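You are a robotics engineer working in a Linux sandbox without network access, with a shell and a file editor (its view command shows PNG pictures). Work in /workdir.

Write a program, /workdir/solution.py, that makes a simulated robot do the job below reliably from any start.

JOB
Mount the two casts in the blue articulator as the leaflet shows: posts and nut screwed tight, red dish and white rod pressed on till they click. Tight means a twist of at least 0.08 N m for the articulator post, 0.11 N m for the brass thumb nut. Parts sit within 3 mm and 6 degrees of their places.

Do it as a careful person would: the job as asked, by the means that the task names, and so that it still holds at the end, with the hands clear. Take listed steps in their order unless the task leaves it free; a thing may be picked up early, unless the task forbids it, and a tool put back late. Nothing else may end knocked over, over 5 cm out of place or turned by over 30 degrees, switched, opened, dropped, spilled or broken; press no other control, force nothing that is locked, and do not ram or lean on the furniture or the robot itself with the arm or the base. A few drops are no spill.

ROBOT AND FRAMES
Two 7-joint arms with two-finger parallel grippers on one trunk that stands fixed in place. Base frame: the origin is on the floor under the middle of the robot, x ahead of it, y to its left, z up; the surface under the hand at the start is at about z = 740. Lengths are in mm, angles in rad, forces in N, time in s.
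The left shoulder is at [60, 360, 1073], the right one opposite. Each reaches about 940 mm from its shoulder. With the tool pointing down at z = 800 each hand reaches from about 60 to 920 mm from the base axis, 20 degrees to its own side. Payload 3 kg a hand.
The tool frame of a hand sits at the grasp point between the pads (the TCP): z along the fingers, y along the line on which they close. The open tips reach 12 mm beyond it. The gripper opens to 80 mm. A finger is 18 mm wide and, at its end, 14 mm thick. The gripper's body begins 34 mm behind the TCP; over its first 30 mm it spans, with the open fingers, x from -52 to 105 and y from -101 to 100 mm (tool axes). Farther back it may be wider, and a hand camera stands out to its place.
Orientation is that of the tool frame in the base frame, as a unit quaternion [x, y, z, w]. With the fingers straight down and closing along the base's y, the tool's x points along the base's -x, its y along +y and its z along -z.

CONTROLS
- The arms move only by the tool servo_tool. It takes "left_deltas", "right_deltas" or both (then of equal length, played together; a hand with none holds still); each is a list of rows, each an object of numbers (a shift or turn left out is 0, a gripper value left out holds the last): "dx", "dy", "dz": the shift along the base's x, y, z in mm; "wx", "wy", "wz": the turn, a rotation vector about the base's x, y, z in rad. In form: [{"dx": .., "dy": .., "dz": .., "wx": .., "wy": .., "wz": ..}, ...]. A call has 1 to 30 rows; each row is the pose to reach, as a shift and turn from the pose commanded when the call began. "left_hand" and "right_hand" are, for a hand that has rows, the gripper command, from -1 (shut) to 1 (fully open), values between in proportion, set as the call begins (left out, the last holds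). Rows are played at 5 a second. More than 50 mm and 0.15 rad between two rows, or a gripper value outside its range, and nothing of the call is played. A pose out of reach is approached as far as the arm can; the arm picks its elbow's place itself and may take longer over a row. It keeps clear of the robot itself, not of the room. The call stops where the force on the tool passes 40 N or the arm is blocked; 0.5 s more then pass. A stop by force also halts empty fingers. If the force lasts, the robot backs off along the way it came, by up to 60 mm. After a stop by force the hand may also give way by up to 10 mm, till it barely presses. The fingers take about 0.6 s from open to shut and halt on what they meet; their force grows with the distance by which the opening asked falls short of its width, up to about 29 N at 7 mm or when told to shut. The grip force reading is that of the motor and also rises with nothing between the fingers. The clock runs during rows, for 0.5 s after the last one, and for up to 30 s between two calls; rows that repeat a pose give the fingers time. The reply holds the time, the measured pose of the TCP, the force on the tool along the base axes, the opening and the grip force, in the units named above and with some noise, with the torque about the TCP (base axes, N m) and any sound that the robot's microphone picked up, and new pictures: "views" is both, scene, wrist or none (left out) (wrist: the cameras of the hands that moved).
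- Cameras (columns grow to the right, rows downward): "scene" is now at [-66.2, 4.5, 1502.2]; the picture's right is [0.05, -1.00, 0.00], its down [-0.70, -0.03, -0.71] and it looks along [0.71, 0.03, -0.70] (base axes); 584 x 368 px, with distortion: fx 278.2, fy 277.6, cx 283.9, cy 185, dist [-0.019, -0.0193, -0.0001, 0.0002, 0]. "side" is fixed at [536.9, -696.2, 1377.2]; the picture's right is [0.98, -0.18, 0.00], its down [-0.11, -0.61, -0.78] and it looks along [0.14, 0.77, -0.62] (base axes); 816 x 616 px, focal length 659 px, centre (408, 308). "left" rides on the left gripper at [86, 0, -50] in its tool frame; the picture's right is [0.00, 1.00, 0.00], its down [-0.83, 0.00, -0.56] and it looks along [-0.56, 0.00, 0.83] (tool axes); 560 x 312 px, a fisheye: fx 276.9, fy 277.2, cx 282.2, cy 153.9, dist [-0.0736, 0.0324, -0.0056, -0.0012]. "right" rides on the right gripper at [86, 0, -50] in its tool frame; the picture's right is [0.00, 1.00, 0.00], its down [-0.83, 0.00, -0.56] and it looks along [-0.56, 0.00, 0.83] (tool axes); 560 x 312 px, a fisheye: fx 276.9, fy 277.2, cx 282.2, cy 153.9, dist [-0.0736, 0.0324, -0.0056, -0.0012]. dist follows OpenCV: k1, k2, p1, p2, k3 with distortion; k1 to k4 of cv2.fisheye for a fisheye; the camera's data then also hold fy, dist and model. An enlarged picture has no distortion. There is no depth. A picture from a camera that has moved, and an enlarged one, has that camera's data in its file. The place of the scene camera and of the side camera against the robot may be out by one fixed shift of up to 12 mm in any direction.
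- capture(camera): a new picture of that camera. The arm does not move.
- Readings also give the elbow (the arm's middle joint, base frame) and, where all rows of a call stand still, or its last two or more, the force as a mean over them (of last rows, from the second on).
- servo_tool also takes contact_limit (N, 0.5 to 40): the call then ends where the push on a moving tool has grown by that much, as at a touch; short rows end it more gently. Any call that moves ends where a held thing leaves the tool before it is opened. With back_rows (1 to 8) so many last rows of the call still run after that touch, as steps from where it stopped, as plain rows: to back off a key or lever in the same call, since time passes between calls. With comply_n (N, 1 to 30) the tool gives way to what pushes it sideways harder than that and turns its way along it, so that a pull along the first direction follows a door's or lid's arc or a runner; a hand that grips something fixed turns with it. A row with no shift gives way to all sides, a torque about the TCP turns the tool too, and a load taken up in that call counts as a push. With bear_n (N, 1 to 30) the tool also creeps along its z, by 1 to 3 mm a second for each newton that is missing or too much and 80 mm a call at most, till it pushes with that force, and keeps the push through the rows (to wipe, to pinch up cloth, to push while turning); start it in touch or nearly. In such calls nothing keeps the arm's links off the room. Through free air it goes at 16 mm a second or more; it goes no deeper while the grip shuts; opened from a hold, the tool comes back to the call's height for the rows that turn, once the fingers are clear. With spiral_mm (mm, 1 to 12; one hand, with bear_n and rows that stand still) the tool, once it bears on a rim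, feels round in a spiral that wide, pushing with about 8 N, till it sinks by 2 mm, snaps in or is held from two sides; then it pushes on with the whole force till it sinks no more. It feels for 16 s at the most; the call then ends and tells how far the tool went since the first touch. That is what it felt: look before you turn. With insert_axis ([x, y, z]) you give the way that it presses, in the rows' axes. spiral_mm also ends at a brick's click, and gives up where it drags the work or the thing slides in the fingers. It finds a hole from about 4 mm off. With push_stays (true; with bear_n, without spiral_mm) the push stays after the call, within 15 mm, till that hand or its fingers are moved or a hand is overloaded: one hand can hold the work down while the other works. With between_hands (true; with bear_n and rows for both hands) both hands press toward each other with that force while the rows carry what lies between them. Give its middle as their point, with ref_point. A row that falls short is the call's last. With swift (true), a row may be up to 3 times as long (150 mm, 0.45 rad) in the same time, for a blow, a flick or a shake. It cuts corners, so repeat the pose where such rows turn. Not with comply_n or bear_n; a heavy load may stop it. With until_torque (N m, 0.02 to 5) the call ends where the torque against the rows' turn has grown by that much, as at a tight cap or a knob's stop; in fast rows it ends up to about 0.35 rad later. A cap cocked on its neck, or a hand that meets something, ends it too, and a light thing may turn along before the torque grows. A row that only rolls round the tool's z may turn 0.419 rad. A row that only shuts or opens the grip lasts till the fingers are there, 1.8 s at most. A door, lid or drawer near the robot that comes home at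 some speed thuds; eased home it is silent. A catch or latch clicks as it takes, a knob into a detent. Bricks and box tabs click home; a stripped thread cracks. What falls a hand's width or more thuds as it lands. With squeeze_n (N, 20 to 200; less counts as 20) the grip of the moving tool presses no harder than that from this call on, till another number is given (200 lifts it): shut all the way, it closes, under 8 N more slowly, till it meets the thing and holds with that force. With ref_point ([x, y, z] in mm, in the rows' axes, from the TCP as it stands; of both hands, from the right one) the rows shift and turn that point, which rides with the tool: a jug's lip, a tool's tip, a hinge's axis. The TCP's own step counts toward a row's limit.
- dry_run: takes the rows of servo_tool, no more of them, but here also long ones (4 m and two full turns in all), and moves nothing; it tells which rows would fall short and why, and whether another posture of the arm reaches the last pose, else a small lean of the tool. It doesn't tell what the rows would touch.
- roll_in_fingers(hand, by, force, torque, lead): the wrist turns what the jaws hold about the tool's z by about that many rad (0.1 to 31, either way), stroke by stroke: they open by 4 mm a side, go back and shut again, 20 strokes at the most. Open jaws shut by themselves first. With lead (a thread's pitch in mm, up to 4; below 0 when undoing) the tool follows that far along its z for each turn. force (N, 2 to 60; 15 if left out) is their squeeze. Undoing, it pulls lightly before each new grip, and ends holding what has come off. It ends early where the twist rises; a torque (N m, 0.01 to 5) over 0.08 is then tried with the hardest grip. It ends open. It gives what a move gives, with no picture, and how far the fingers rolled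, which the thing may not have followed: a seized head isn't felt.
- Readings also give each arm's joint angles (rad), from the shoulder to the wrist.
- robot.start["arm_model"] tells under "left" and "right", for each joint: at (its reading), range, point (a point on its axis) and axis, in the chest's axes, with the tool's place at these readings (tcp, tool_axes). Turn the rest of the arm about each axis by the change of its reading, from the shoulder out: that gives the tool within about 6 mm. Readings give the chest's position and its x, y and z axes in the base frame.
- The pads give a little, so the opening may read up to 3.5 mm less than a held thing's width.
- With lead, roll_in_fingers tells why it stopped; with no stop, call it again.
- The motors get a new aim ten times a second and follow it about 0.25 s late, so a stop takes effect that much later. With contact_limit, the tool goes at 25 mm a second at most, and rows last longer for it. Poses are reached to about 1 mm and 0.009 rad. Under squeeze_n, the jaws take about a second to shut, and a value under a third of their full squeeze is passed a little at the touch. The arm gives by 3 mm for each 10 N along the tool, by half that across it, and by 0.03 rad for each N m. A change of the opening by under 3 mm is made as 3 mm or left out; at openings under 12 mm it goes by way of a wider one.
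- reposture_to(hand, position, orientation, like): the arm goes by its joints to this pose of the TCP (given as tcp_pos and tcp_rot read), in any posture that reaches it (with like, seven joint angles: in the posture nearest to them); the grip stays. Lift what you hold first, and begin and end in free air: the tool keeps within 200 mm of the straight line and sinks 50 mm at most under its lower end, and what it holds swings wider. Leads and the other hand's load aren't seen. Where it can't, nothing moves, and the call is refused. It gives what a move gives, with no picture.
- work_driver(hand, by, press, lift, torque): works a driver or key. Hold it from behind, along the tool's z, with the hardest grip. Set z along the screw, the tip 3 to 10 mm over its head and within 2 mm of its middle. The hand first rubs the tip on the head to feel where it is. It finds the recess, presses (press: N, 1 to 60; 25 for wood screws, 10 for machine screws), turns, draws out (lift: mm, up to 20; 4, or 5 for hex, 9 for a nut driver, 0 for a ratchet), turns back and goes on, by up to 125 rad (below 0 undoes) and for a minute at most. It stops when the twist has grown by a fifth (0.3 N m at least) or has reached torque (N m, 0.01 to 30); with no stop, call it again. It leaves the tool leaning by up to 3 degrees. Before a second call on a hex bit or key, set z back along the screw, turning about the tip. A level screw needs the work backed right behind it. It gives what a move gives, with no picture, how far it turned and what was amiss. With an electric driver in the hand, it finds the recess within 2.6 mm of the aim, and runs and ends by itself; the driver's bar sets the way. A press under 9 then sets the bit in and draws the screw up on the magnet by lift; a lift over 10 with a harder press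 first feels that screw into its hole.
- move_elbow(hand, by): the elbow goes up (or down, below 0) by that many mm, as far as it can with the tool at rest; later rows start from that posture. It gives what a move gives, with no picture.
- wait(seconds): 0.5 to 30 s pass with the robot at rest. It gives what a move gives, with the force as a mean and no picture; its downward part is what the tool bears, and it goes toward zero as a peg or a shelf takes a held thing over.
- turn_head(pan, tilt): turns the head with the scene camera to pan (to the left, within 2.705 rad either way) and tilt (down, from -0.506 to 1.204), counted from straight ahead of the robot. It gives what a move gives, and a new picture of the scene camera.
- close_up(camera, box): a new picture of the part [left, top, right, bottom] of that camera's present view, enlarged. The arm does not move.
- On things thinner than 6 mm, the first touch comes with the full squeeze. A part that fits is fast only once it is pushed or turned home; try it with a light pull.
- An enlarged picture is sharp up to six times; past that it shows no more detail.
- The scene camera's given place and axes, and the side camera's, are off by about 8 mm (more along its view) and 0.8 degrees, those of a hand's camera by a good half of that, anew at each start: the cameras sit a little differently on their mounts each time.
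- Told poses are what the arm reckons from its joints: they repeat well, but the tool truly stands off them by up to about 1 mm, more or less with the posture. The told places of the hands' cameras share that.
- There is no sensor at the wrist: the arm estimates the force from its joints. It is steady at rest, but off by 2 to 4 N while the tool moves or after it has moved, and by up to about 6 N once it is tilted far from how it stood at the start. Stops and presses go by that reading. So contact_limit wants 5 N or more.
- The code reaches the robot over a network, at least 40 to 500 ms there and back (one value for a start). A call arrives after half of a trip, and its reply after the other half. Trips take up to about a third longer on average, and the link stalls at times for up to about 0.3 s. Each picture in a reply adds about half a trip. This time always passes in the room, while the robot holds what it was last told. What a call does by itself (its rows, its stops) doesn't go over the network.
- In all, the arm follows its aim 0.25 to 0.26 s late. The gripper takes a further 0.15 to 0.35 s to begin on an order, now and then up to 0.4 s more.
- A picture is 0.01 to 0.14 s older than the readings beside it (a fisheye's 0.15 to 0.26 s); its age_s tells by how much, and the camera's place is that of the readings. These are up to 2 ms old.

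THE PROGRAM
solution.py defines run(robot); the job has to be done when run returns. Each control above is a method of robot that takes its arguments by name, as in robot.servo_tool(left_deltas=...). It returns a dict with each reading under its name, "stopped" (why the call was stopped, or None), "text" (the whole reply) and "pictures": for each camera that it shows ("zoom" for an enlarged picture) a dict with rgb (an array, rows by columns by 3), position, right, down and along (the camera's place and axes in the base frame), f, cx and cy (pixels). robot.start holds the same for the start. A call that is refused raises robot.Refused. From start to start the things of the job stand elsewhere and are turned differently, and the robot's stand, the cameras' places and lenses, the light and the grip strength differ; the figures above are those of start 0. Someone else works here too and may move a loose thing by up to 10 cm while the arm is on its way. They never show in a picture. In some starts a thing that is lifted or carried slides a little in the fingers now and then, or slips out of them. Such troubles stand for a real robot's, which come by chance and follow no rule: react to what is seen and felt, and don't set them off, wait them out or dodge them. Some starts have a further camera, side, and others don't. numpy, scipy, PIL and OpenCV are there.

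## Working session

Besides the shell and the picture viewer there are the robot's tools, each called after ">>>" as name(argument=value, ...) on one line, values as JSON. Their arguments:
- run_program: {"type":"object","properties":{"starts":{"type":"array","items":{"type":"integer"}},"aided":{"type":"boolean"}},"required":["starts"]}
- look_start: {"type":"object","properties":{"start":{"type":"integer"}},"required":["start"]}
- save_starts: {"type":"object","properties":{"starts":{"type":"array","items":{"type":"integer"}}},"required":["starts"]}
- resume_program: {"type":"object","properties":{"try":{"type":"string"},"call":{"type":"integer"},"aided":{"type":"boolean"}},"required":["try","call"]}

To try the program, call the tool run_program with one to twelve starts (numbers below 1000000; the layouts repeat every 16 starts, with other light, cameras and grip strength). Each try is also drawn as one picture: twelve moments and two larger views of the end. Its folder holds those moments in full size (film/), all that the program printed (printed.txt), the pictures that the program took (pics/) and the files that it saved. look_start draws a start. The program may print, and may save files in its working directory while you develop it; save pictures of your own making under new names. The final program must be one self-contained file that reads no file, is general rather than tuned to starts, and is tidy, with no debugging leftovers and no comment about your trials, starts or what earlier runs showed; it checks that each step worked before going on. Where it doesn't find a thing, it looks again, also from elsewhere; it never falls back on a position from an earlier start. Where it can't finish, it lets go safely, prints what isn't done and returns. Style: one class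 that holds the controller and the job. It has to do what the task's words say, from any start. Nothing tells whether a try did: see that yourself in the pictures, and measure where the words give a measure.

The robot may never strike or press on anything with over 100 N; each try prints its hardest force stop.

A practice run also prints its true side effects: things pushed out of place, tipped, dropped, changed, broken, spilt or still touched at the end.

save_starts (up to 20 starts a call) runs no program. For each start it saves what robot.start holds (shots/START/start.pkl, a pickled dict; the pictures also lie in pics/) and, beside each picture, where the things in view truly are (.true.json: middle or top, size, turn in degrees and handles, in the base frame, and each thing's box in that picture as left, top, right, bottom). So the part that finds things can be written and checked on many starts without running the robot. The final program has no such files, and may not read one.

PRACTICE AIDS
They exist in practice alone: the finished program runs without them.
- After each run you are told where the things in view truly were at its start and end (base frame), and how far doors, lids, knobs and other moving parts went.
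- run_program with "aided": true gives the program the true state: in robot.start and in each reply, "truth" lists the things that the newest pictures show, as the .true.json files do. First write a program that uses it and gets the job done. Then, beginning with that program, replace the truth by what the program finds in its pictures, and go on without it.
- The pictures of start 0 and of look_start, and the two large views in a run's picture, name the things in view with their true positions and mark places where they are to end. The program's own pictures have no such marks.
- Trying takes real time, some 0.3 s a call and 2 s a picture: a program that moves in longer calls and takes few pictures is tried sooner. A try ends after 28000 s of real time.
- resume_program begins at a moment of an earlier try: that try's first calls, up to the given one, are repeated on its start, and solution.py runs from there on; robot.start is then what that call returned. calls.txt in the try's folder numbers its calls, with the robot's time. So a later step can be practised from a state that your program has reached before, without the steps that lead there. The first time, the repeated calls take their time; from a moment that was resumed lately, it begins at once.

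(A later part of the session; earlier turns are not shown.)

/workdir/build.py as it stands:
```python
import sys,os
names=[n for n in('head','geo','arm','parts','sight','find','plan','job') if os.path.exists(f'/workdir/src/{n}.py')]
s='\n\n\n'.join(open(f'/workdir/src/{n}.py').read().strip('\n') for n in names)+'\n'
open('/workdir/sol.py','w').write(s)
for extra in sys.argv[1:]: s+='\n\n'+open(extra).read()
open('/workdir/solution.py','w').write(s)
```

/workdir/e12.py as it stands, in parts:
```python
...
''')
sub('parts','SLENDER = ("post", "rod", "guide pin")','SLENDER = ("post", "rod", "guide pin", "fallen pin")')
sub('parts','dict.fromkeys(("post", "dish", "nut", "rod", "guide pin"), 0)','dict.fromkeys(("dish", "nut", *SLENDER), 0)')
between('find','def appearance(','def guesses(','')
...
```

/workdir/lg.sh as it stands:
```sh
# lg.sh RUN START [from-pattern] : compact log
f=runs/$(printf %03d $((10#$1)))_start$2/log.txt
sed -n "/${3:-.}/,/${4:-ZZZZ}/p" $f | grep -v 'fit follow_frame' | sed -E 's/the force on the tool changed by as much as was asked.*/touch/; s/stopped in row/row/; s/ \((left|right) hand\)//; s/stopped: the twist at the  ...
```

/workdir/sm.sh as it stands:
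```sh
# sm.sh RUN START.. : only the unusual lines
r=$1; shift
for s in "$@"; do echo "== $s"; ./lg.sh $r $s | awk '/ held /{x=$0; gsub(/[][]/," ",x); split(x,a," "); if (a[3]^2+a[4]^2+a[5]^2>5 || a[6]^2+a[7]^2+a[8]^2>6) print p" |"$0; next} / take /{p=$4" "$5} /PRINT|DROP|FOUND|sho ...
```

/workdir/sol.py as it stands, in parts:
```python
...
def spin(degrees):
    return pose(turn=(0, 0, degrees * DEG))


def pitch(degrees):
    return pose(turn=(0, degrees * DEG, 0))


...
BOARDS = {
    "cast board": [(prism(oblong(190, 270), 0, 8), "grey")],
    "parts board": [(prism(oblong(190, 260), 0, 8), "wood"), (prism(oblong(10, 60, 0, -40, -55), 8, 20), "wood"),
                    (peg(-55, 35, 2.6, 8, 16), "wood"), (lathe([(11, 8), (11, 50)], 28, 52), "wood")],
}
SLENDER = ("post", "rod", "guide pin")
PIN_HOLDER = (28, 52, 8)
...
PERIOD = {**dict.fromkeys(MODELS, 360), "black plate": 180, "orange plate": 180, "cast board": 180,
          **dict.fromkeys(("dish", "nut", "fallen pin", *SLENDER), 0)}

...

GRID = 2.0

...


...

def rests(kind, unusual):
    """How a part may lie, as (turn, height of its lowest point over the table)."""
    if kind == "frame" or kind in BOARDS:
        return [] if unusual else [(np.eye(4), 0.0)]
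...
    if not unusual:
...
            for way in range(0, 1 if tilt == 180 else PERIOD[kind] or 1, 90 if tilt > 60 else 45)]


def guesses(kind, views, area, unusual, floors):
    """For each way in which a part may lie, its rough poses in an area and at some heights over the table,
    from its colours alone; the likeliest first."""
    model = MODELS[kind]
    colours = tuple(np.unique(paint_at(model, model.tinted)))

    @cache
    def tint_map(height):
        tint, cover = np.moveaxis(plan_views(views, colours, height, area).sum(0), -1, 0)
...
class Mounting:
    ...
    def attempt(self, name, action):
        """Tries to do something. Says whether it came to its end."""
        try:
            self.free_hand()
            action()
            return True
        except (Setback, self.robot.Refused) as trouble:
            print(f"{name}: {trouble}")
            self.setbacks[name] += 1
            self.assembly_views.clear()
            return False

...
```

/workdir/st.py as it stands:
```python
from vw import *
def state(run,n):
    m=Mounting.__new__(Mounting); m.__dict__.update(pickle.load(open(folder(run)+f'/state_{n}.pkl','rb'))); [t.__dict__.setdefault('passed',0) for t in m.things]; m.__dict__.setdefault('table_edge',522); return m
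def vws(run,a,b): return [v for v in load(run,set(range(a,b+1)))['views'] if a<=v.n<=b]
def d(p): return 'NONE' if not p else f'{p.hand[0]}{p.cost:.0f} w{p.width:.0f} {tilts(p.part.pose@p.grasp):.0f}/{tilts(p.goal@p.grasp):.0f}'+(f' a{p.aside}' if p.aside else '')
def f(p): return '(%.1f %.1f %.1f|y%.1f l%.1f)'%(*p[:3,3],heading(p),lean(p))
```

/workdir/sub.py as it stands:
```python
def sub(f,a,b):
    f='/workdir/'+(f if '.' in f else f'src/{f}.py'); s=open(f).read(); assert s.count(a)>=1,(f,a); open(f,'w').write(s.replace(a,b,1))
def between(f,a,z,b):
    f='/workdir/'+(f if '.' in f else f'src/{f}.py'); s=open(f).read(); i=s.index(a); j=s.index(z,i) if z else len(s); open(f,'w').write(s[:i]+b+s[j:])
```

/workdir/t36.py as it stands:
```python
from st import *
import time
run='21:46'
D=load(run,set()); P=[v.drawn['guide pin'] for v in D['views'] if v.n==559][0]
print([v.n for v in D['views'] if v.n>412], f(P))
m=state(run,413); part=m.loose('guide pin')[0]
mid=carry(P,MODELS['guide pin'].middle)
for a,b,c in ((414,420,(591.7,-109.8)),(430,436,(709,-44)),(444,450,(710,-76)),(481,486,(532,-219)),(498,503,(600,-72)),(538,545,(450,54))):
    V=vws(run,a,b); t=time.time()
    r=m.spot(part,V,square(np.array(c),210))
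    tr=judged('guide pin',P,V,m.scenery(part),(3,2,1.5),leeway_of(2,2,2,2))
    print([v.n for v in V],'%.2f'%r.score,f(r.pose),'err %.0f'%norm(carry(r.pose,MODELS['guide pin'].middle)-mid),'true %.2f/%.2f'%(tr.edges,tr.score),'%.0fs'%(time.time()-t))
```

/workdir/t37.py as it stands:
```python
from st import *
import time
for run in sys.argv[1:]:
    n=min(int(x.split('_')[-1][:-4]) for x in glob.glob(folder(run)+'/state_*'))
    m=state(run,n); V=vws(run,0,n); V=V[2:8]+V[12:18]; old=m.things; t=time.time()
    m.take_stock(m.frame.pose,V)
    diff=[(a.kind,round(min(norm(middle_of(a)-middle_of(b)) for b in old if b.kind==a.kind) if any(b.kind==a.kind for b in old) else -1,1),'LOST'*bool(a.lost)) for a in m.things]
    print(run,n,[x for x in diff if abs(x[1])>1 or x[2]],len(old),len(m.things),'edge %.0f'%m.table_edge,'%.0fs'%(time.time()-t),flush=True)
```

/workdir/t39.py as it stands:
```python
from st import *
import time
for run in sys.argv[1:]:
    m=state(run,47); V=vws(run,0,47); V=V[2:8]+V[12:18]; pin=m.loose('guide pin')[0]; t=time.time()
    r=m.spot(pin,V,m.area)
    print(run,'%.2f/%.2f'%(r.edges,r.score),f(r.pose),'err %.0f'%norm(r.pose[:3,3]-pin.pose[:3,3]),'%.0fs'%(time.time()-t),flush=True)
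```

```bash
cd /workdir && cat > e13.py <<'E'
from sub import *
between('find','def rests(','def guesses(','''def rests(kind, unusual):
    """How a part may lie, as (turn, height of its lowest point over the table)."""
    if kind == "frame" or kind in BOARDS:
        return [] if unusual else [(np.eye(4), 0.0)]
    usual_leans, other_leans = LEANS.get(kind, ((0,), (20, 42, 65, 90, 145, 180)))
    if not unusual:
        return [(pitch(tilt), 6.0) for tilt in usual_leans]
    return [(pitch(tilt) @ spin(way), 2.0) for tilt in other_leans
            for way in range(0, 1 if tilt == 180 else PERIOD[kind] or 1, 90 if tilt > 60 else 45)]


''')
sub('find','''GRID = 2.0
''','''GRID = 2.0

# By how many degrees the long parts lean, as a rule and otherwise.
LEANS = {"post": ((0, 90), (20, 45, 70, 110, 180)), "rod": ((0, 90), (20, 45, 70, 110, 180)),
         "guide pin": ((0,), (20, 45)), "fallen pin": ((90,), (50, 70, 82, 98, 110)), "bow": ((0,), (8, 25, 50, 180))}
''')
sub('parts','SLENDER = ("post", "rod", "guide pin", "fallen pin")','SLENDER = ("post", "rod", "guide pin")')
sub('parts','dict.fromkeys(("dish", "nut", *SLENDER), 0)','dict.fromkeys(("dish", "nut", "fallen pin", *SLENDER), 0)')
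E
python e13.py && python build.py; (python t39.py 20:18 21:37 21:45 21:25 > o1.txt 2>&1; python t37.py 20:18 21:32 21:37 >> o1.txt) & python t36.py | tail -6; wait; cat o1.txt
```

```text
[415, 417, 420] 0.41 (631.3 -133.5 750.2|y68.8 l83.0) err 0 true 0.55/0.44 13s
[431, 433, 435] 0.31 (712.4 -84.3 746.3|y4.3 l4.7) err 77 true 0.39/0.30 13s
[445, 447, 449] 0.44 (631.3 -133.8 751.7|y77.3 l83.1) err 2 true 0.58/0.47 5s
[482, 484, 486] 0.50 (631.5 -132.9 753.2|y64.2 l83.3) err 3 true 0.62/0.49 4s
[501, 503] 0.17 (623.5 52.1 738.2|y1.8 l5.0) err 140 true 0.58/0.44 11s
[539, 542, 545] 0.31 (705.0 -28.1 732.9|y161.0 l29.8) err 64 true 0.32/0.11 11s
20:18 0.47/0.43 (727.0 -203.0 747.7|y-1.0 l0.4) err 0 5s
21:37 0.48/0.42 (728.9 -201.7 748.5|y4.7 l0.6) err 1 12s
21:45 0.50/0.42 (730.6 -154.4 748.0|y-16.1 l1.7) err 0 12s
21:25 0.48/0.43 (728.6 -151.7 748.0|y-3.4 l0.4) err 0 5s
20:18 47 [] 15 15 edge 525 22s
21:32 47 [] 15 15 edge 529 14s
21:37 47 [] 15 15 edge 522 22s
```

```bash
cd /workdir && python build.py dev.py && python -c "import ast;ast.parse(open('solution.py').read())"
```

```text
(no output)
```

>>> run_program(starts=[48,49,50,51,52,53,54,55])

```text
start 48: the program ran to its end; ended at 1177 s after 414 calls; force stops 0; side effects: none; picture: runs/022_start48/film.png
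truly, at the start (base frame, mm): blue articulator frame middle [750.0, 30.0, 755.0], turned -90.0 degrees; black mounting plate middle [671.0, 166.0, 754.0], turned -87.0 degrees; yellow lower cast middle [668.0, 253.0, 769.0], turned -87.0 degrees; purple bite record middle [638.0, 355.0, 753.0], turned 88.0 degrees; green upper cast middle [763.0, 350.0, 769.0], turned -87.0 degrees; orange mounting plate middle [765.0, 254.0, 765.0], turned -87.0 degrees; blue articulator bow middle [691.0, -272.0, 765.0], turned 81.0 degrees; guide pin middle [749.0, -152.0, 819.0], turned -89.0 degrees; articulator post middle [721.0, -103.0, 800.0], turned -89.0 degrees; articulator post middle [783.0, -102.0, 800.0], turned -89.0 degrees; red guide dish middle [769.0, 170.0, 754.0], turned -87.0 degrees; brass thumb nut middle [661.0, -104.0, 755.0], turned -89.0 degrees; white rest rod middle [666.0, -141.0, 755.0], turned -60.0 degrees; address label middle [659.0, -430.0, 815.0], turned -90.0 degrees; grey cast board middle [715.0, 260.0, 744.0], turned -87.0 degrees; label feeder middle [691.0, -430.0, 777.0], turned -90.0 degrees
truly, at the end (base frame, mm): blue articulator frame middle [651.0, 31.0, 755.0], turned -90.0 degrees; black mounting plate middle [657.0, 31.0, 764.0], turned -90.0 degrees; yellow lower cast middle [654.0, 32.0, 787.0], turned -91.0 degrees; purple bite record middle [646.0, 31.0, 810.0], turned -91.0 degrees; green upper cast middle [654.0, 31.0, 833.0], turned -92.0 degrees; orange mounting plate middle [656.0, 30.0, 867.0], turned -92.0 degrees; blue articulator bow middle [651.0, 30.0, 868.0], turned -90.0 degrees; guide pin middle [583.0, 31.0, 839.0], turned -88.0 degrees; articulator post middle [721.0, 86.0, 811.0], turned -27.0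 degrees; articulator post middle [720.0, -24.0, 811.0], turned -85.0 degrees; red guide dish middle [583.0, 31.0, 764.0], turned -88.0 degrees; brass thumb nut middle [656.0, 30.0, 880.0], turned -118.0 degrees; white rest rod middle [705.0, 30.0, 895.0], turned 79.0 degrees; address label middle [659.0, -430.0, 815.0], turned -90.0 degrees; folded teal t-shirt middle [694.0, 532.0, 792.0], turned -90.0 degrees; folded teal t-shirt middle [695.0, 533.0, 771.0], turned -89.0 degrees
  1177 PRINT The casts are mounted.

start 49: the program ran to its end; ended at 1233 s after 369 calls; force stops 0; side effects: none; picture: runs/022_start49/film.png
truly, at the start (base frame, mm): blue articulator frame middle [800.0, 130.0, 755.0], turned -90.0 degrees; black mounting plate middle [702.0, 273.0, 754.0], turned -90.0 degrees; yellow lower cast middle [702.0, 360.0, 769.0], turned -90.0 degrees; purple bite record middle [682.0, 448.0, 753.0], turned 154.0 degrees; green upper cast middle [802.0, 453.0, 769.0], turned -90.0 degrees; orange mounting plate middle [800.0, 357.0, 765.0], turned -90.0 degrees; blue articulator bow middle [750.0, -160.0, 765.0], turned -90.0 degrees; guide pin middle [778.0, -53.0, 819.0], turned -90.0 degrees; articulator post middle [750.0, -5.0, 800.0], turned -90.0 degrees; articulator post middle [812.0, -5.0, 800.0], turned -90.0 degrees; red guide dish middle [800.0, 273.0, 754.0], turned -90.0 degrees; brass thumb nut middle [705.0, 21.0, 755.0], turned 47.0 degrees; white rest rod middle [679.0, -48.0, 755.0], turned -126.0 degrees; address label middle [709.0, -330.0, 815.0], turned -90.0 degrees; label feeder middle [741.0, -330.0, 777.0], turned -90.0 degrees; wooden parts board middle [750.0, -105.0, 765.0], turned -90.0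 degrees
truly, at the end (base frame, mm): blue articulator frame middle [680.0, 131.0, 755.0], turned -90.0 degrees; black mounting plate middle [686.0, 131.0, 764.0], turned -90.0 degrees; yellow lower cast middle [683.0, 132.0, 787.0], turned -91.0 degrees; purple bite record middle [675.0, 132.0, 810.0], turned -92.0 degrees; green upper cast middle [683.0, 132.0, 833.0], turned -92.0 degrees; orange mounting plate middle [686.0, 131.0, 867.0], turned -92.0 degrees; blue articulator bow middle [681.0, 131.0, 868.0], turned -90.0 degrees; guide pin middle [612.0, 131.0, 839.0], turned -90.0 degrees; articulator post middle [750.0, 185.0, 811.0], turned -89.0 degrees; articulator post middle [750.0, 75.0, 810.0], turned -90.0 degrees; red guide dish middle [612.0, 131.0, 764.0], turned -91.0 degrees; brass thumb nut middle [686.0, 131.0, 880.0], turned -37.0 degrees; white rest rod middle [734.0, 132.0, 895.0], turned -129.0 degrees; folded teal t-shirt middle [744.0, 632.0, 792.0], turned -90.0 degrees; address label middle [709.0, -330.0, 815.0], turned -90.0 degrees; folded teal t-shirt middle [745.0, 633.0, 771.0], turned -89.0 degrees
  1233 PRINT The casts are mounted.

start 50: the program ran to its end; ended at 1191 s after 409 calls; force stops 0; side effects: none; picture: runs/022_start50/film.png
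truly, at the start (base frame, mm): blue articulator frame middle [750.0, -20.0, 755.0], turned -90.0 degrees; black mounting plate middle [652.0, 123.0, 754.0], turned -90.0 degrees; yellow lower cast middle [609.0, 201.0, 769.0], turned -103.0 degrees; purple bite record middle [622.0, 304.0, 753.0], turned 125.0 degrees; green upper cast middle [809.0, 282.0, 767.0], turned -158.0 degrees; orange mounting plate middle [750.0, 207.0, 765.0], turned -90.0 degrees; blue articulator bow middle [700.0, -310.0, 765.0], turned -90.0 degrees; guide pin middle [728.0, -203.0, 819.0], turned -90.0 degrees; articulator post middle [700.0, -155.0, 800.0], turned -90.0 degrees; articulator post middle [762.0, -155.0, 800.0], turned -90.0 degrees; red guide dish middle [750.0, 123.0, 754.0], turned -90.0 degrees; brass thumb nut middle [647.0, -119.0, 752.0], turned 21.0 degrees; white rest rod middle [645.0, -220.0, 770.0], turned -90.0 degrees; grey cast board middle [700.0, 215.0, 744.0], turned -90.0 degrees; address label middle [659.0, -480.0, 815.0], turned -90.0 degrees; wooden parts board middle [700.0, -255.0, 765.0], turned -90.0 degrees
truly, at the end (base frame, mm): blue articulator frame middle [672.0, -22.0, 755.0], turned -89.0 degrees; black mounting plate middle [678.0, -22.0, 764.0], turned -90.0 degrees; yellow lower cast middle [675.0, -21.0, 787.0], turned -90.0 degrees; purple bite record middle [667.0, -22.0, 810.0], turned -91.0 degrees; green upper cast middle [675.0, -22.0, 833.0], turned -92.0 degrees; orange mounting plate middle [677.0, -22.0, 867.0], turned -92.0 degrees; blue articulator bow middle [673.0, -22.0, 868.0], turned -90.0 degrees; guide pin middle [604.0, -23.0, 839.0], turned -87.0 degrees; articulator post middle [741.0, 34.0, 810.0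], turned -59.0 degrees; articulator post middle [743.0, -76.0, 810.0], turned -119.0 degrees; red guide dish middle [604.0, -23.0, 764.0], turned -89.0 degrees; brass thumb nut middle [677.0, -22.0, 880.0], turned 4.0 degrees; white rest rod middle [726.0, -22.0, 895.0], turned -91.0 degrees; address label middle [659.0, -480.0, 815.0], turned -90.0 degrees; folded teal t-shirt middle [694.0, 482.0, 792.0], turned -90.0 degrees; label feeder middle [691.0, -480.0, 777.0], turned -90.0 degrees
  1191 PRINT The casts are mounted.

start 51: the program ran to its end; ended at 1305 s after 416 calls; force stops 0; side effects: none; picture: runs/022_start51/film.png
truly, at the start (base frame, mm): blue articulator frame middle [791.0, 69.0, 755.0], turned -94.0 degrees; black mounting plate middle [701.0, 216.0, 754.0], turned -89.0 degrees; yellow lower cast middle [700.0, 303.0, 769.0], turned -89.0 degrees; purple bite record middle [695.0, 396.0, 753.0], turned -89.0 degrees; green upper cast middle [798.0, 398.0, 769.0], turned -89.0 degrees; orange mounting plate middle [798.0, 302.0, 765.0], turned -89.0 degrees; blue articulator bow middle [750.0, -210.0, 765.0], turned -90.0 degrees; guide pin middle [778.0, -103.0, 819.0], turned -90.0 degrees; articulator post middle [750.0, -55.0, 800.0], turned -90.0 degrees; articulator post middle [812.0, -55.0, 800.0], turned -90.0 degrees; red guide dish middle [799.0, 218.0, 754.0], turned -89.0 degrees; brass thumb nut middle [690.0, -55.0, 755.0], turned -90.0 degrees; white rest rod middle [705.0, -106.0, 755.0], turned 12.0 degrees; address label middle [709.0, -380.0, 815.0], turned -90.0 degrees; wooden parts board middle [750.0, -155.0, 765.0], turned -90.0 degrees; label feeder middle [741.0, -380.0, 777.0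], turned -90.0 degrees
truly, at the end (base frame, mm): blue articulator frame middle [683.0, 77.0, 755.0], turned -96.0 degrees; black mounting plate middle [689.0, 77.0, 764.0], turned -96.0 degrees; yellow lower cast middle [686.0, 77.0, 787.0], turned -96.0 degrees; purple bite record middle [678.0, 78.0, 810.0], turned -97.0 degrees; green upper cast middle [686.0, 77.0, 833.0], turned -97.0 degrees; orange mounting plate middle [688.0, 76.0, 867.0], turned -98.0 degrees; blue articulator bow middle [683.0, 77.0, 868.0], turned -96.0 degrees; guide pin middle [615.0, 84.0, 839.0], turned -96.0 degrees; articulator post middle [758.0, 125.0, 810.0], turned -96.0 degrees; articulator post middle [748.0, 15.0, 810.0], turned -96.0 degrees; red guide dish middle [616.0, 84.0, 764.0], turned -98.0 degrees; brass thumb nut middle [688.0, 76.0, 880.0], turned -114.0 degrees; white rest rod middle [736.0, 72.0, 895.0], turned 40.0 degrees; address label middle [709.0, -380.0, 815.0], turned -90.0 degrees; folded teal t-shirt middle [744.0, 582.0, 792.0], turned -90.0 degrees; folded teal t-shirt middle [745.0, 583.0, 771.0], turned -89.0 degrees
  1305 PRINT The casts are mounted.

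start 52: the program ran to its end; ended at 1248 s after 382 calls; force stops 0; side effects: none; picture: runs/022_start52/film.png
truly, at the start (base frame, mm): blue articulator frame middle [737.0, -74.0, 755.0], turned -88.0 degrees; black mounting plate middle [652.0, 73.0, 754.0], turned -90.0 degrees; yellow lower cast middle [652.0, 160.0, 769.0], turned -90.0 degrees; purple bite record middle [642.0, 262.0, 753.0], turned -2.0 degrees; green upper cast middle [748.0, 243.0, 769.0], turned 89.0 degrees; orange mounting plate middle [750.0, 157.0, 765.0], turned -90.0 degrees; blue articulator bow middle [715.0, -377.0, 765.0], turned -92.0 degrees; guide pin middle [730.0, -254.0, 819.0], turned -90.0 degrees; articulator post middle [702.0, -204.0, 800.0], turned -90.0 degrees; articulator post middle [764.0, -204.0, 800.0], turned -90.0 degrees; red guide dish middle [813.0, 270.0, 746.0], turned 66.0 degrees; brass thumb nut middle [612.0, -229.0, 755.0], turned 156.0 degrees; white rest rod middle [664.0, -246.0, 755.0], turned -55.0 degrees; grey cast board middle [700.0, 165.0, 744.0], turned -90.0 degrees; folded teal t-shirt middle [694.0, 432.0, 792.0], turned -90.0 degrees; address label middle [659.0, -530.0, 815.0], turned -90.0 degrees
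truly, at the end (base frame, mm): blue articulator frame middle [658.0, -77.0, 755.0], turned -88.0 degrees; black mounting plate middle [664.0, -77.0, 764.0], turned -88.0 degrees; yellow lower cast middle [661.0, -78.0, 787.0], turned -88.0 degrees; purple bite record middle [653.0, -78.0, 810.0], turned -89.0 degrees; green upper cast middle [661.0, -77.0, 833.0], turned -90.0 degrees; orange mounting plate middle [664.0, -77.0, 867.0], turned -89.0 degrees; blue articulator bow middle [659.0, -77.0, 868.0], turned -87.0 degrees; guide pin middle [591.0, -81.0, 839.0], turned -85.0 degrees; articulator post middle [730.0, -130.0, 811.0], turned -85.0 degrees; articulator post middle [726.0, -20.0, 811.0], turned -85.0 degrees; red guide dish middle [590.0, -80.0, 764.0], turned 68.0 degrees; brass thumb nut middle [664.0, -77.0, 880.0], turned 135.0 degrees; white rest rod middle [712.0, -75.0, 895.0], turned 112.0 degrees; address label middle [659.0, -530.0, 815.0], turned -90.0 degrees; label feeder middle [691.0, -530.0, 777.0], turned -90.0 degrees; folded teal t-shirt middle [692.0, 434.0, 792.0], turned -90.0 degrees
  1248 PRINT The casts are mounted.

start 53: the program ran to its end; ended at 1377 s after 429 calls; force stops 0; side effects: none; picture: runs/022_start53/film.png
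truly, at the start (base frame, mm): blue articulator frame middle [750.0, -20.0, 755.0], turned -90.0 degrees; black mounting plate middle [652.0, 123.0, 754.0], turned -90.0 degrees; yellow lower cast middle [652.0, 210.0, 769.0], turned -90.0 degrees; purple bite record middle [649.0, 303.0, 753.0], turned -90.0 degrees; green upper cast middle [792.0, 267.0, 767.0], turned 180.0 degrees; orange mounting plate middle [750.0, 207.0, 765.0], turned -90.0 degrees; blue articulator bow middle [701.0, -310.0, 765.0], turned -90.0 degrees; guide pin middle [728.0, -203.0, 819.0], turned -90.0 degrees; articulator post middle [700.0, -155.0, 800.0], turned -90.0 degrees; articulator post middle [762.0, -155.0, 800.0], turned -90.0 degrees; red guide dish middle [750.0, 123.0, 754.0], turned -90.0 degrees; brass thumb nut middle [595.0, -185.0, 749.0], turned -73.0 degrees; white rest rod middle [682.0, -207.0, 755.0], turned 154.0 degrees; address label middle [659.0, -480.0, 815.0], turned -90.0 degrees; label feeder middle [691.0, -480.0, 777.0], turned -90.0 degrees; wooden parts board middle [700.0, -255.0, 765.0], turned -90.0 degrees
truly, at the end (base frame, mm): blue articulator frame middle [671.0, -21.0, 755.0], turned -90.0 degrees; black mounting plate middle [677.0, -21.0, 764.0], turned -91.0 degrees; yellow lower cast middle [674.0, -21.0, 787.0], turned -91.0 degrees; purple bite record middle [666.0, -21.0, 810.0], turned -92.0 degrees; green upper cast middle [674.0, -21.0, 833.0], turned -92.0 degrees; orange mounting plate middle [677.0, -21.0, 867.0], turned -92.0 degrees; blue articulator bow middle [672.0, -21.0, 868.0], turned -90.0 degrees; guide pin middle [604.0, -21.0, 839.0], turned -93.0 degrees; articulator post middle [741.0, 34.0, 810.0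], turned -60.0 degrees; articulator post middle [741.0, -76.0, 811.0], turned -119.0 degrees; red guide dish middle [603.0, -21.0, 764.0], turned -91.0 degrees; brass thumb nut middle [677.0, -21.0, 880.0], turned -94.0 degrees; white rest rod middle [725.0, -21.0, 895.0], turned 82.0 degrees; address label middle [659.0, -480.0, 815.0], turned -90.0 degrees; folded teal t-shirt middle [694.0, 482.0, 792.0], turned -90.0 degrees; label feeder middle [691.0, -480.0, 777.0], turned -90.0 degrees
  1377 PRINT The casts are mounted.

start 54: the program ran to its end; ended at 1141 s after 382 calls; force stops 0; side effects: none; picture: runs/022_start54/film.png
truly, at the start (base frame, mm): blue articulator frame middle [750.0, 80.0, 755.0], turned -90.0 degrees; black mounting plate middle [652.0, 223.0, 754.0], turned -90.0 degrees; yellow lower cast middle [652.0, 310.0, 769.0], turned -90.0 degrees; purple bite record middle [649.0, 403.0, 753.0], turned -90.0 degrees; green upper cast middle [752.0, 403.0, 769.0], turned -90.0 degrees; orange mounting plate middle [750.0, 307.0, 765.0], turned -90.0 degrees; blue articulator bow middle [692.0, -198.0, 765.0], turned -94.0 degrees; guide pin middle [726.0, -93.0, 819.0], turned -94.0 degrees; articulator post middle [701.0, -43.0, 800.0], turned -94.0 degrees; articulator post middle [763.0, -47.0, 800.0], turned -94.0 degrees; red guide dish middle [815.0, 371.0, 746.0], turned -104.0 degrees; brass thumb nut middle [616.0, -60.0, 755.0], turned -117.0 degrees; white rest rod middle [684.0, -88.0, 755.0], turned -139.0 degrees; address label middle [659.0, -380.0, 815.0], turned -90.0 degrees; wooden parts board middle [695.0, -143.0, 765.0], turned -94.0 degrees; grey cast board middle [700.0, 315.0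, 744.0], turned -90.0 degrees
truly, at the end (base frame, mm): blue articulator frame middle [700.0, 81.0, 755.0], turned -91.0 degrees; black mounting plate middle [706.0, 81.0, 764.0], turned -91.0 degrees; yellow lower cast middle [703.0, 81.0, 787.0], turned -91.0 degrees; purple bite record middle [695.0, 82.0, 810.0], turned -92.0 degrees; green upper cast middle [703.0, 82.0, 833.0], turned -93.0 degrees; orange mounting plate middle [706.0, 82.0, 867.0], turned -92.0 degrees; blue articulator bow middle [701.0, 82.0, 868.0], turned -90.0 degrees; guide pin middle [633.0, 83.0, 839.0], turned -91.0 degrees; articulator post middle [771.0, 135.0, 810.0], turned -94.0 degrees; articulator post middle [769.0, 25.0, 810.0], turned -94.0 degrees; red guide dish middle [632.0, 82.0, 764.0], turned -107.0 degrees; brass thumb nut middle [705.0, 82.0, 880.0], turned -137.0 degrees; white rest rod middle [754.0, 82.0, 895.0], turned 112.0 degrees; folded teal t-shirt middle [694.0, 582.0, 792.0], turned -90.0 degrees; address label middle [659.0, -380.0, 815.0], turned -90.0 degrees; folded teal t-shirt middle [695.0, 583.0, 771.0], turned -89.0 degrees
  1141 PRINT The casts are mounted.

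start 55: the program ran to its end; ended at 1328 s after 405 calls; force stops 0; side effects: none; picture: runs/022_start55/film.png
truly, at the start (base frame, mm): blue articulator frame middle [785.0, -31.0, 755.0], turned -91.0 degrees; black mounting plate middle [669.0, 122.0, 754.0], turned 20.0 degrees; yellow lower cast middle [702.0, 210.0, 769.0], turned -90.0 degrees; purple bite record middle [699.0, 303.0, 753.0], turned -90.0 degrees; green upper cast middle [802.0, 303.0, 769.0], turned -90.0 degrees; orange mounting plate middle [800.0, 207.0, 765.0], turned -90.0 degrees; blue articulator bow middle [750.0, -310.0, 765.0], turned -90.0 degrees; guide pin middle [778.0, -203.0, 819.0], turned -90.0 degrees; articulator post middle [750.0, -155.0, 800.0], turned -90.0 degrees; articulator post middle [812.0, -155.0, 800.0], turned -90.0 degrees; red guide dish middle [800.0, 123.0, 754.0], turned -90.0 degrees; brass thumb nut middle [666.0, -150.0, 755.0], turned 127.0 degrees; white rest rod middle [733.0, -209.0, 755.0], turned -78.0 degrees; address label middle [709.0, -480.0, 815.0], turned -90.0 degrees; grey cast board middle [750.0, 215.0, 744.0], turned -90.0 degrees; wooden parts board middle [750.0, -255.0, 765.0], turned -90.0 degrees
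truly, at the end (base frame, mm): blue articulator frame middle [677.0, -30.0, 755.0], turned -90.0 degrees; black mounting plate middle [684.0, -30.0, 764.0], turned 89.0 degrees; yellow lower cast middle [681.0, -29.0, 787.0], turned -91.0 degrees; purple bite record middle [673.0, -29.0, 810.0], turned -91.0 degrees; green upper cast middle [681.0, -29.0, 833.0], turned -92.0 degrees; orange mounting plate middle [684.0, -29.0, 867.0], turned -92.0 degrees; blue articulator bow middle [678.0, -29.0, 868.0], turned -90.0 degrees; guide pin middle [610.0, -29.0, 839.0], turned -90.0 degrees; articulator post middle [748.0, 24.0, 810.0], turned -60.0 degrees; articulator post middle [747.0, -86.0, 811.0], turned -118.0 degrees; red guide dish middle [609.0, -30.0, 764.0], turned -60.0 degrees; brass thumb nut middle [684.0, -29.0, 880.0], turned 43.0 degrees; white rest rod middle [732.0, -29.0, 895.0], turned -129.0 degrees; address label middle [709.0, -480.0, 815.0], turned -90.0 degrees; folded teal t-shirt middle [744.0, 482.0, 792.0], turned -90.0 degrees; label feeder middle [741.0, -480.0, 777.0], turned -90.0 degrees
  1328 PRINT The casts are mounted.
```

```bash
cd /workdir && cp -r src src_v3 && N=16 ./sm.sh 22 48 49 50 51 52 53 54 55
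```

```text
== 48
post right | 149 held [ 3.6 -0.7 19. ] [ 1.4 -0.3 -0.3]
 149 PRINT left post: the post slid in the fingers
 1177 PRINT The casts are mounted.
== 49
 1233 PRINT The casts are mounted.
== 50
black plate | 479 #155 servo {} [674.7 -1.2 849.7] F [-2. 0. -0.] w 0.0 | row 11: the held thing left the tool
 484 PRINT black plate: the black plate slipped out of the fingers
 502 FOUND (674.0 23.4 758.1|y180.0 l0.7) mid [674. 24. 765.] []
 1191 PRINT The casts are mounted.
== 51
 540 #175 servo SPIRAL [615.9 81.3 776. ] F [5. 1. 1.] w 29.9 | : [1.5, 1.4, 0.1] / row 3: it sank and bears again, or
bow right | 782 held [ 2.1 -0. 3.3] [-0.1 1.5 0.2]
 1097 #344 hand_over white rod rod
 1097 #344 relay rod
 1174 PRINT white rod: a part had to be moved first
 1305 PRINT The casts are mounted.
== 52
 850 PRINT nut: the nut isn't where it was
 866 FOUND (645.6 -200.6 748.0|y0.0 l0.0) mid [ 646. -201. 755.] []
 1248 PRINT The casts are mounted.
== 53
 602 PRINT lower cast: the lower cast isn't where it was
 630 FOUND (659.3 145.1 748.0|y2.4 l0.0) mid [657. 145. 769.] []
upper cast | 764 held [-0.5 0.2 0. ] [-0.1 0.9 2.3]
 1162 #357 hand_over white rod rod
 1162 #357 relay rod
 1232 PRINT white rod: a part had to be moved first
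 1377 PRINT The casts are mounted.
== 54
 514 PRINT lower cast: the lower cast isn't where it was
 541 FOUND (652.1 257.5 748.0|y-2.9 l0.0) mid [650. 258. 769.] []
 1141 PRINT The casts are mounted.
== 55
 607 #187 press red dish
 1328 PRINT The casts are mounted.
```

```bash
cd /workdir && for s in 48 49 50 51 52 53 54 55; do echo "== $s: TIGHT $(./lg.sh 22 $s | grep -c TIGHT) snap $(grep -c snap runs/022_start$s/log.txt) $(tail -1 runs/022_start$s/log.txt)"; done; ./lg.sh 22 48 | grep -E "roll_|snap" | cut -c1-230
```

```text
== 48: TIGHT 6 snap 2   1177 real 1790 s, cpu 75 s
== 49: TIGHT 6 snap 2   1233 real 1846 s, cpu 68 s
== 50: TIGHT 6 snap 2   1191 real 1857 s, cpu 75 s
== 51: TIGHT 6 snap 2   1305 real 2044 s, cpu 175 s
== 52: TIGHT 6 snap 2   1248 real 1838 s, cpu 71 s
== 53: TIGHT 6 snap 2   1377 real 1997 s, cpu 165 s
== 54: TIGHT 6 snap 2   1141 real 1777 s, cpu 86 s
== 55: TIGHT 6 snap 2   1328 real 1903 s, cpu 64 s
 222 #119 roll_ {'by': 25, 'force': 20, 'torque': 0.13, 'lead': 1} [719.9 87. 832. ] F [-1. -0. 0.] w 31.5 | fingers rolled: 18.675 / strokes: 7
 284 #120 roll_ {'by': 25, 'force': 20, 'torque': 0.13, 'lead': 1} [720.1 86.9 831.9] F [-1. -1. -0.] w 31.5 | fingers rolled: 0.035 / strokes: 2 / TIGHT
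 304 #121 roll_ {'by': 25, 'force': 20, 'torque': 0.13, 'lead': 1} [720. 87. 831.8] F [-1. 0. -0.] w 31.5 | fingers rolled: 0.035 / strokes: 2 / TIGHT
 385 #156 roll_ {'by': 25, 'force': 20, 'torque': 0.13, 'lead': 1} [720.8 -23.5 834.1] F [-1. -1. -0.] w 31.5 | fingers rolled: 18.5 / strokes: 7
 448 #157 roll_ {'by': 25, 'force': 20, 'torque': 0.13, 'lead': 1} [720.7 -23.4 834.1] F [-1. 0. -1.] w 31.5 | fingers rolled: 0.035 / strokes: 2 / TIGHT
 468 #158 roll_ {'by': 25, 'force': 20, 'torque': 0.13, 'lead': 1} [721. -23.1 834.2] F [-1. -0. -1.] w 31.5 | fingers rolled: 0.035 / strokes: 2 / TIGHT
 573 #207 servo {cl29} [582.6 31.2 773.5] F [-7. 3. 22.] w 30.6 | heard: snap
 879 #352 roll_ {'by': 25, 'force': 20, 'torque': 0.17, 'lead': 1} [657.3 32. 888.3] F [-3. -0. 1.] w 39.4 | fingers rolled: 18.675 / strokes: 7
 943 #353 roll_ {'by': 25, 'force': 20, 'torque': 0.17, 'lead': 1} [656.1 33.5 885.2] F [-0. 1. 0.] w 39.8 | fingers rolled: 15.708 / strokes: 6
 1004 #354 roll_ {'by': 25, 'force': 20, 'torque': 0.17, 'lead': 1} [655.7 32.8 885.1] F [-2. 1. 1.] w 38.7 | fingers rolled: 3.211 / strokes: 4 / TIGHT
 1038 #355 roll_ {'by': 25, 'force': 20, 'torque': 0.17, 'lead': 1} [655.7 32.6 885.2] F [-1. 1. 2.] w 38.7 | fingers rolled: 0.035 / strokes: 2 / TIGHT
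 1098 #379 servo {cl29} [704.8 38.6 893.8] F [-2. -1. 25.] w 13.2 | heard: snap
```

```bash
cd /workdir && python - <<'E'
from sub import *
sub('job','except (Setback, self.robot.Refused) as trouble:','except (Setback, self.robot.Refused, ValueError, cv2.error) as trouble:')
E
python build.py && cmp sol.py solution.py && wc -l solution.py && grep -c "^class " solution.py && grep -nE "open\(|pickle|import |#" solution.py | cut -c1-150; awk 'length>120' solution.py | wc -l; python -c "import solution"; sed -n '/def attempt/,$p' solution.py
```

```text
2340 solution.py
1
8:from collections import Counter, defaultdict
9:from functools import cache
10:from types import SimpleNamespace as Record
12:import cv2
13:import numpy as np
14:from scipy import ndimage
15:from scipy.spatial import cKDTree
16:from scipy.spatial.transform import Rotation
23:# ---------------------------------------------------------------- poses
95:# ---------------------------------------------------------------- shapes
99:# Per colour: the means and spreads of log(red / green) and log(blue / green), their correlation,
100:# and the range of brightness.
257:# ---------------------------------------------------------------- the robot's build
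365:# ---------------------------------------------------------------- the parts
366:# Each has its origin in the middle of its underside, z up and x toward the articulator's back.
461:# The guide pin's shaft mirrors the table while it stands, and has a colour of its own once it lies.
464:# After how many degrees about its z a part looks the same; 0 for a round one.
565:# ---------------------------------------------------------------- pictures
636:# ---------------------------------------------------------------- fitting shapes to edges
781:# ---------------------------------------------------------------- finding things
785:# By how many degrees the long parts lean, as a rule and otherwise.
1034:# ---------------------------------------------------------------- planning
1504:# ---------------------------------------------------------------- the controller and the job
1512:# Raised where something went otherwise than planned, so that the step is begun anew.
1539:    # ------------------------------------------------------------ what is known
1591:    # ------------------------------------------------------------ moving
1693:    # ------------------------------------------------------------ looking
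1894:    # ------------------------------------------------------------ handling
2076:    # ------------------------------------------------------------ the steps
0
    def attempt(self, name, action):
        """Tries to do something. Says whether it came to its end."""
        try:
            self.free_hand()
            action()
            return True
        except (Setback, self.robot.Refused, ValueError, cv2.error) as trouble:
            print(f"{name}: {trouble}")
            self.setbacks[name] += 1
            self.assembly_views.clear()
            return False

    def persist(self, name, action):
        return any(self.attempt(name, action) for _ in range(ATTEMPTS))

    def run(self):
        if self.persist("survey", self.survey):
            while self.undone() and self.setbacks[self.undone()[0].name] < ATTEMPTS:
                one = self.undone()[0]
                self.attempt(one.name, lambda: self.carry_out(one))
        self.persist("hands", lambda: [self.park(hand) for hand in list(self.at_work)])
        left = ", ".join(one.name for one in self.undone())
        print(f"Not done: {left}." if left else "The casts are mounted.")


def run(robot):
    Mounting(robot).run()
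```

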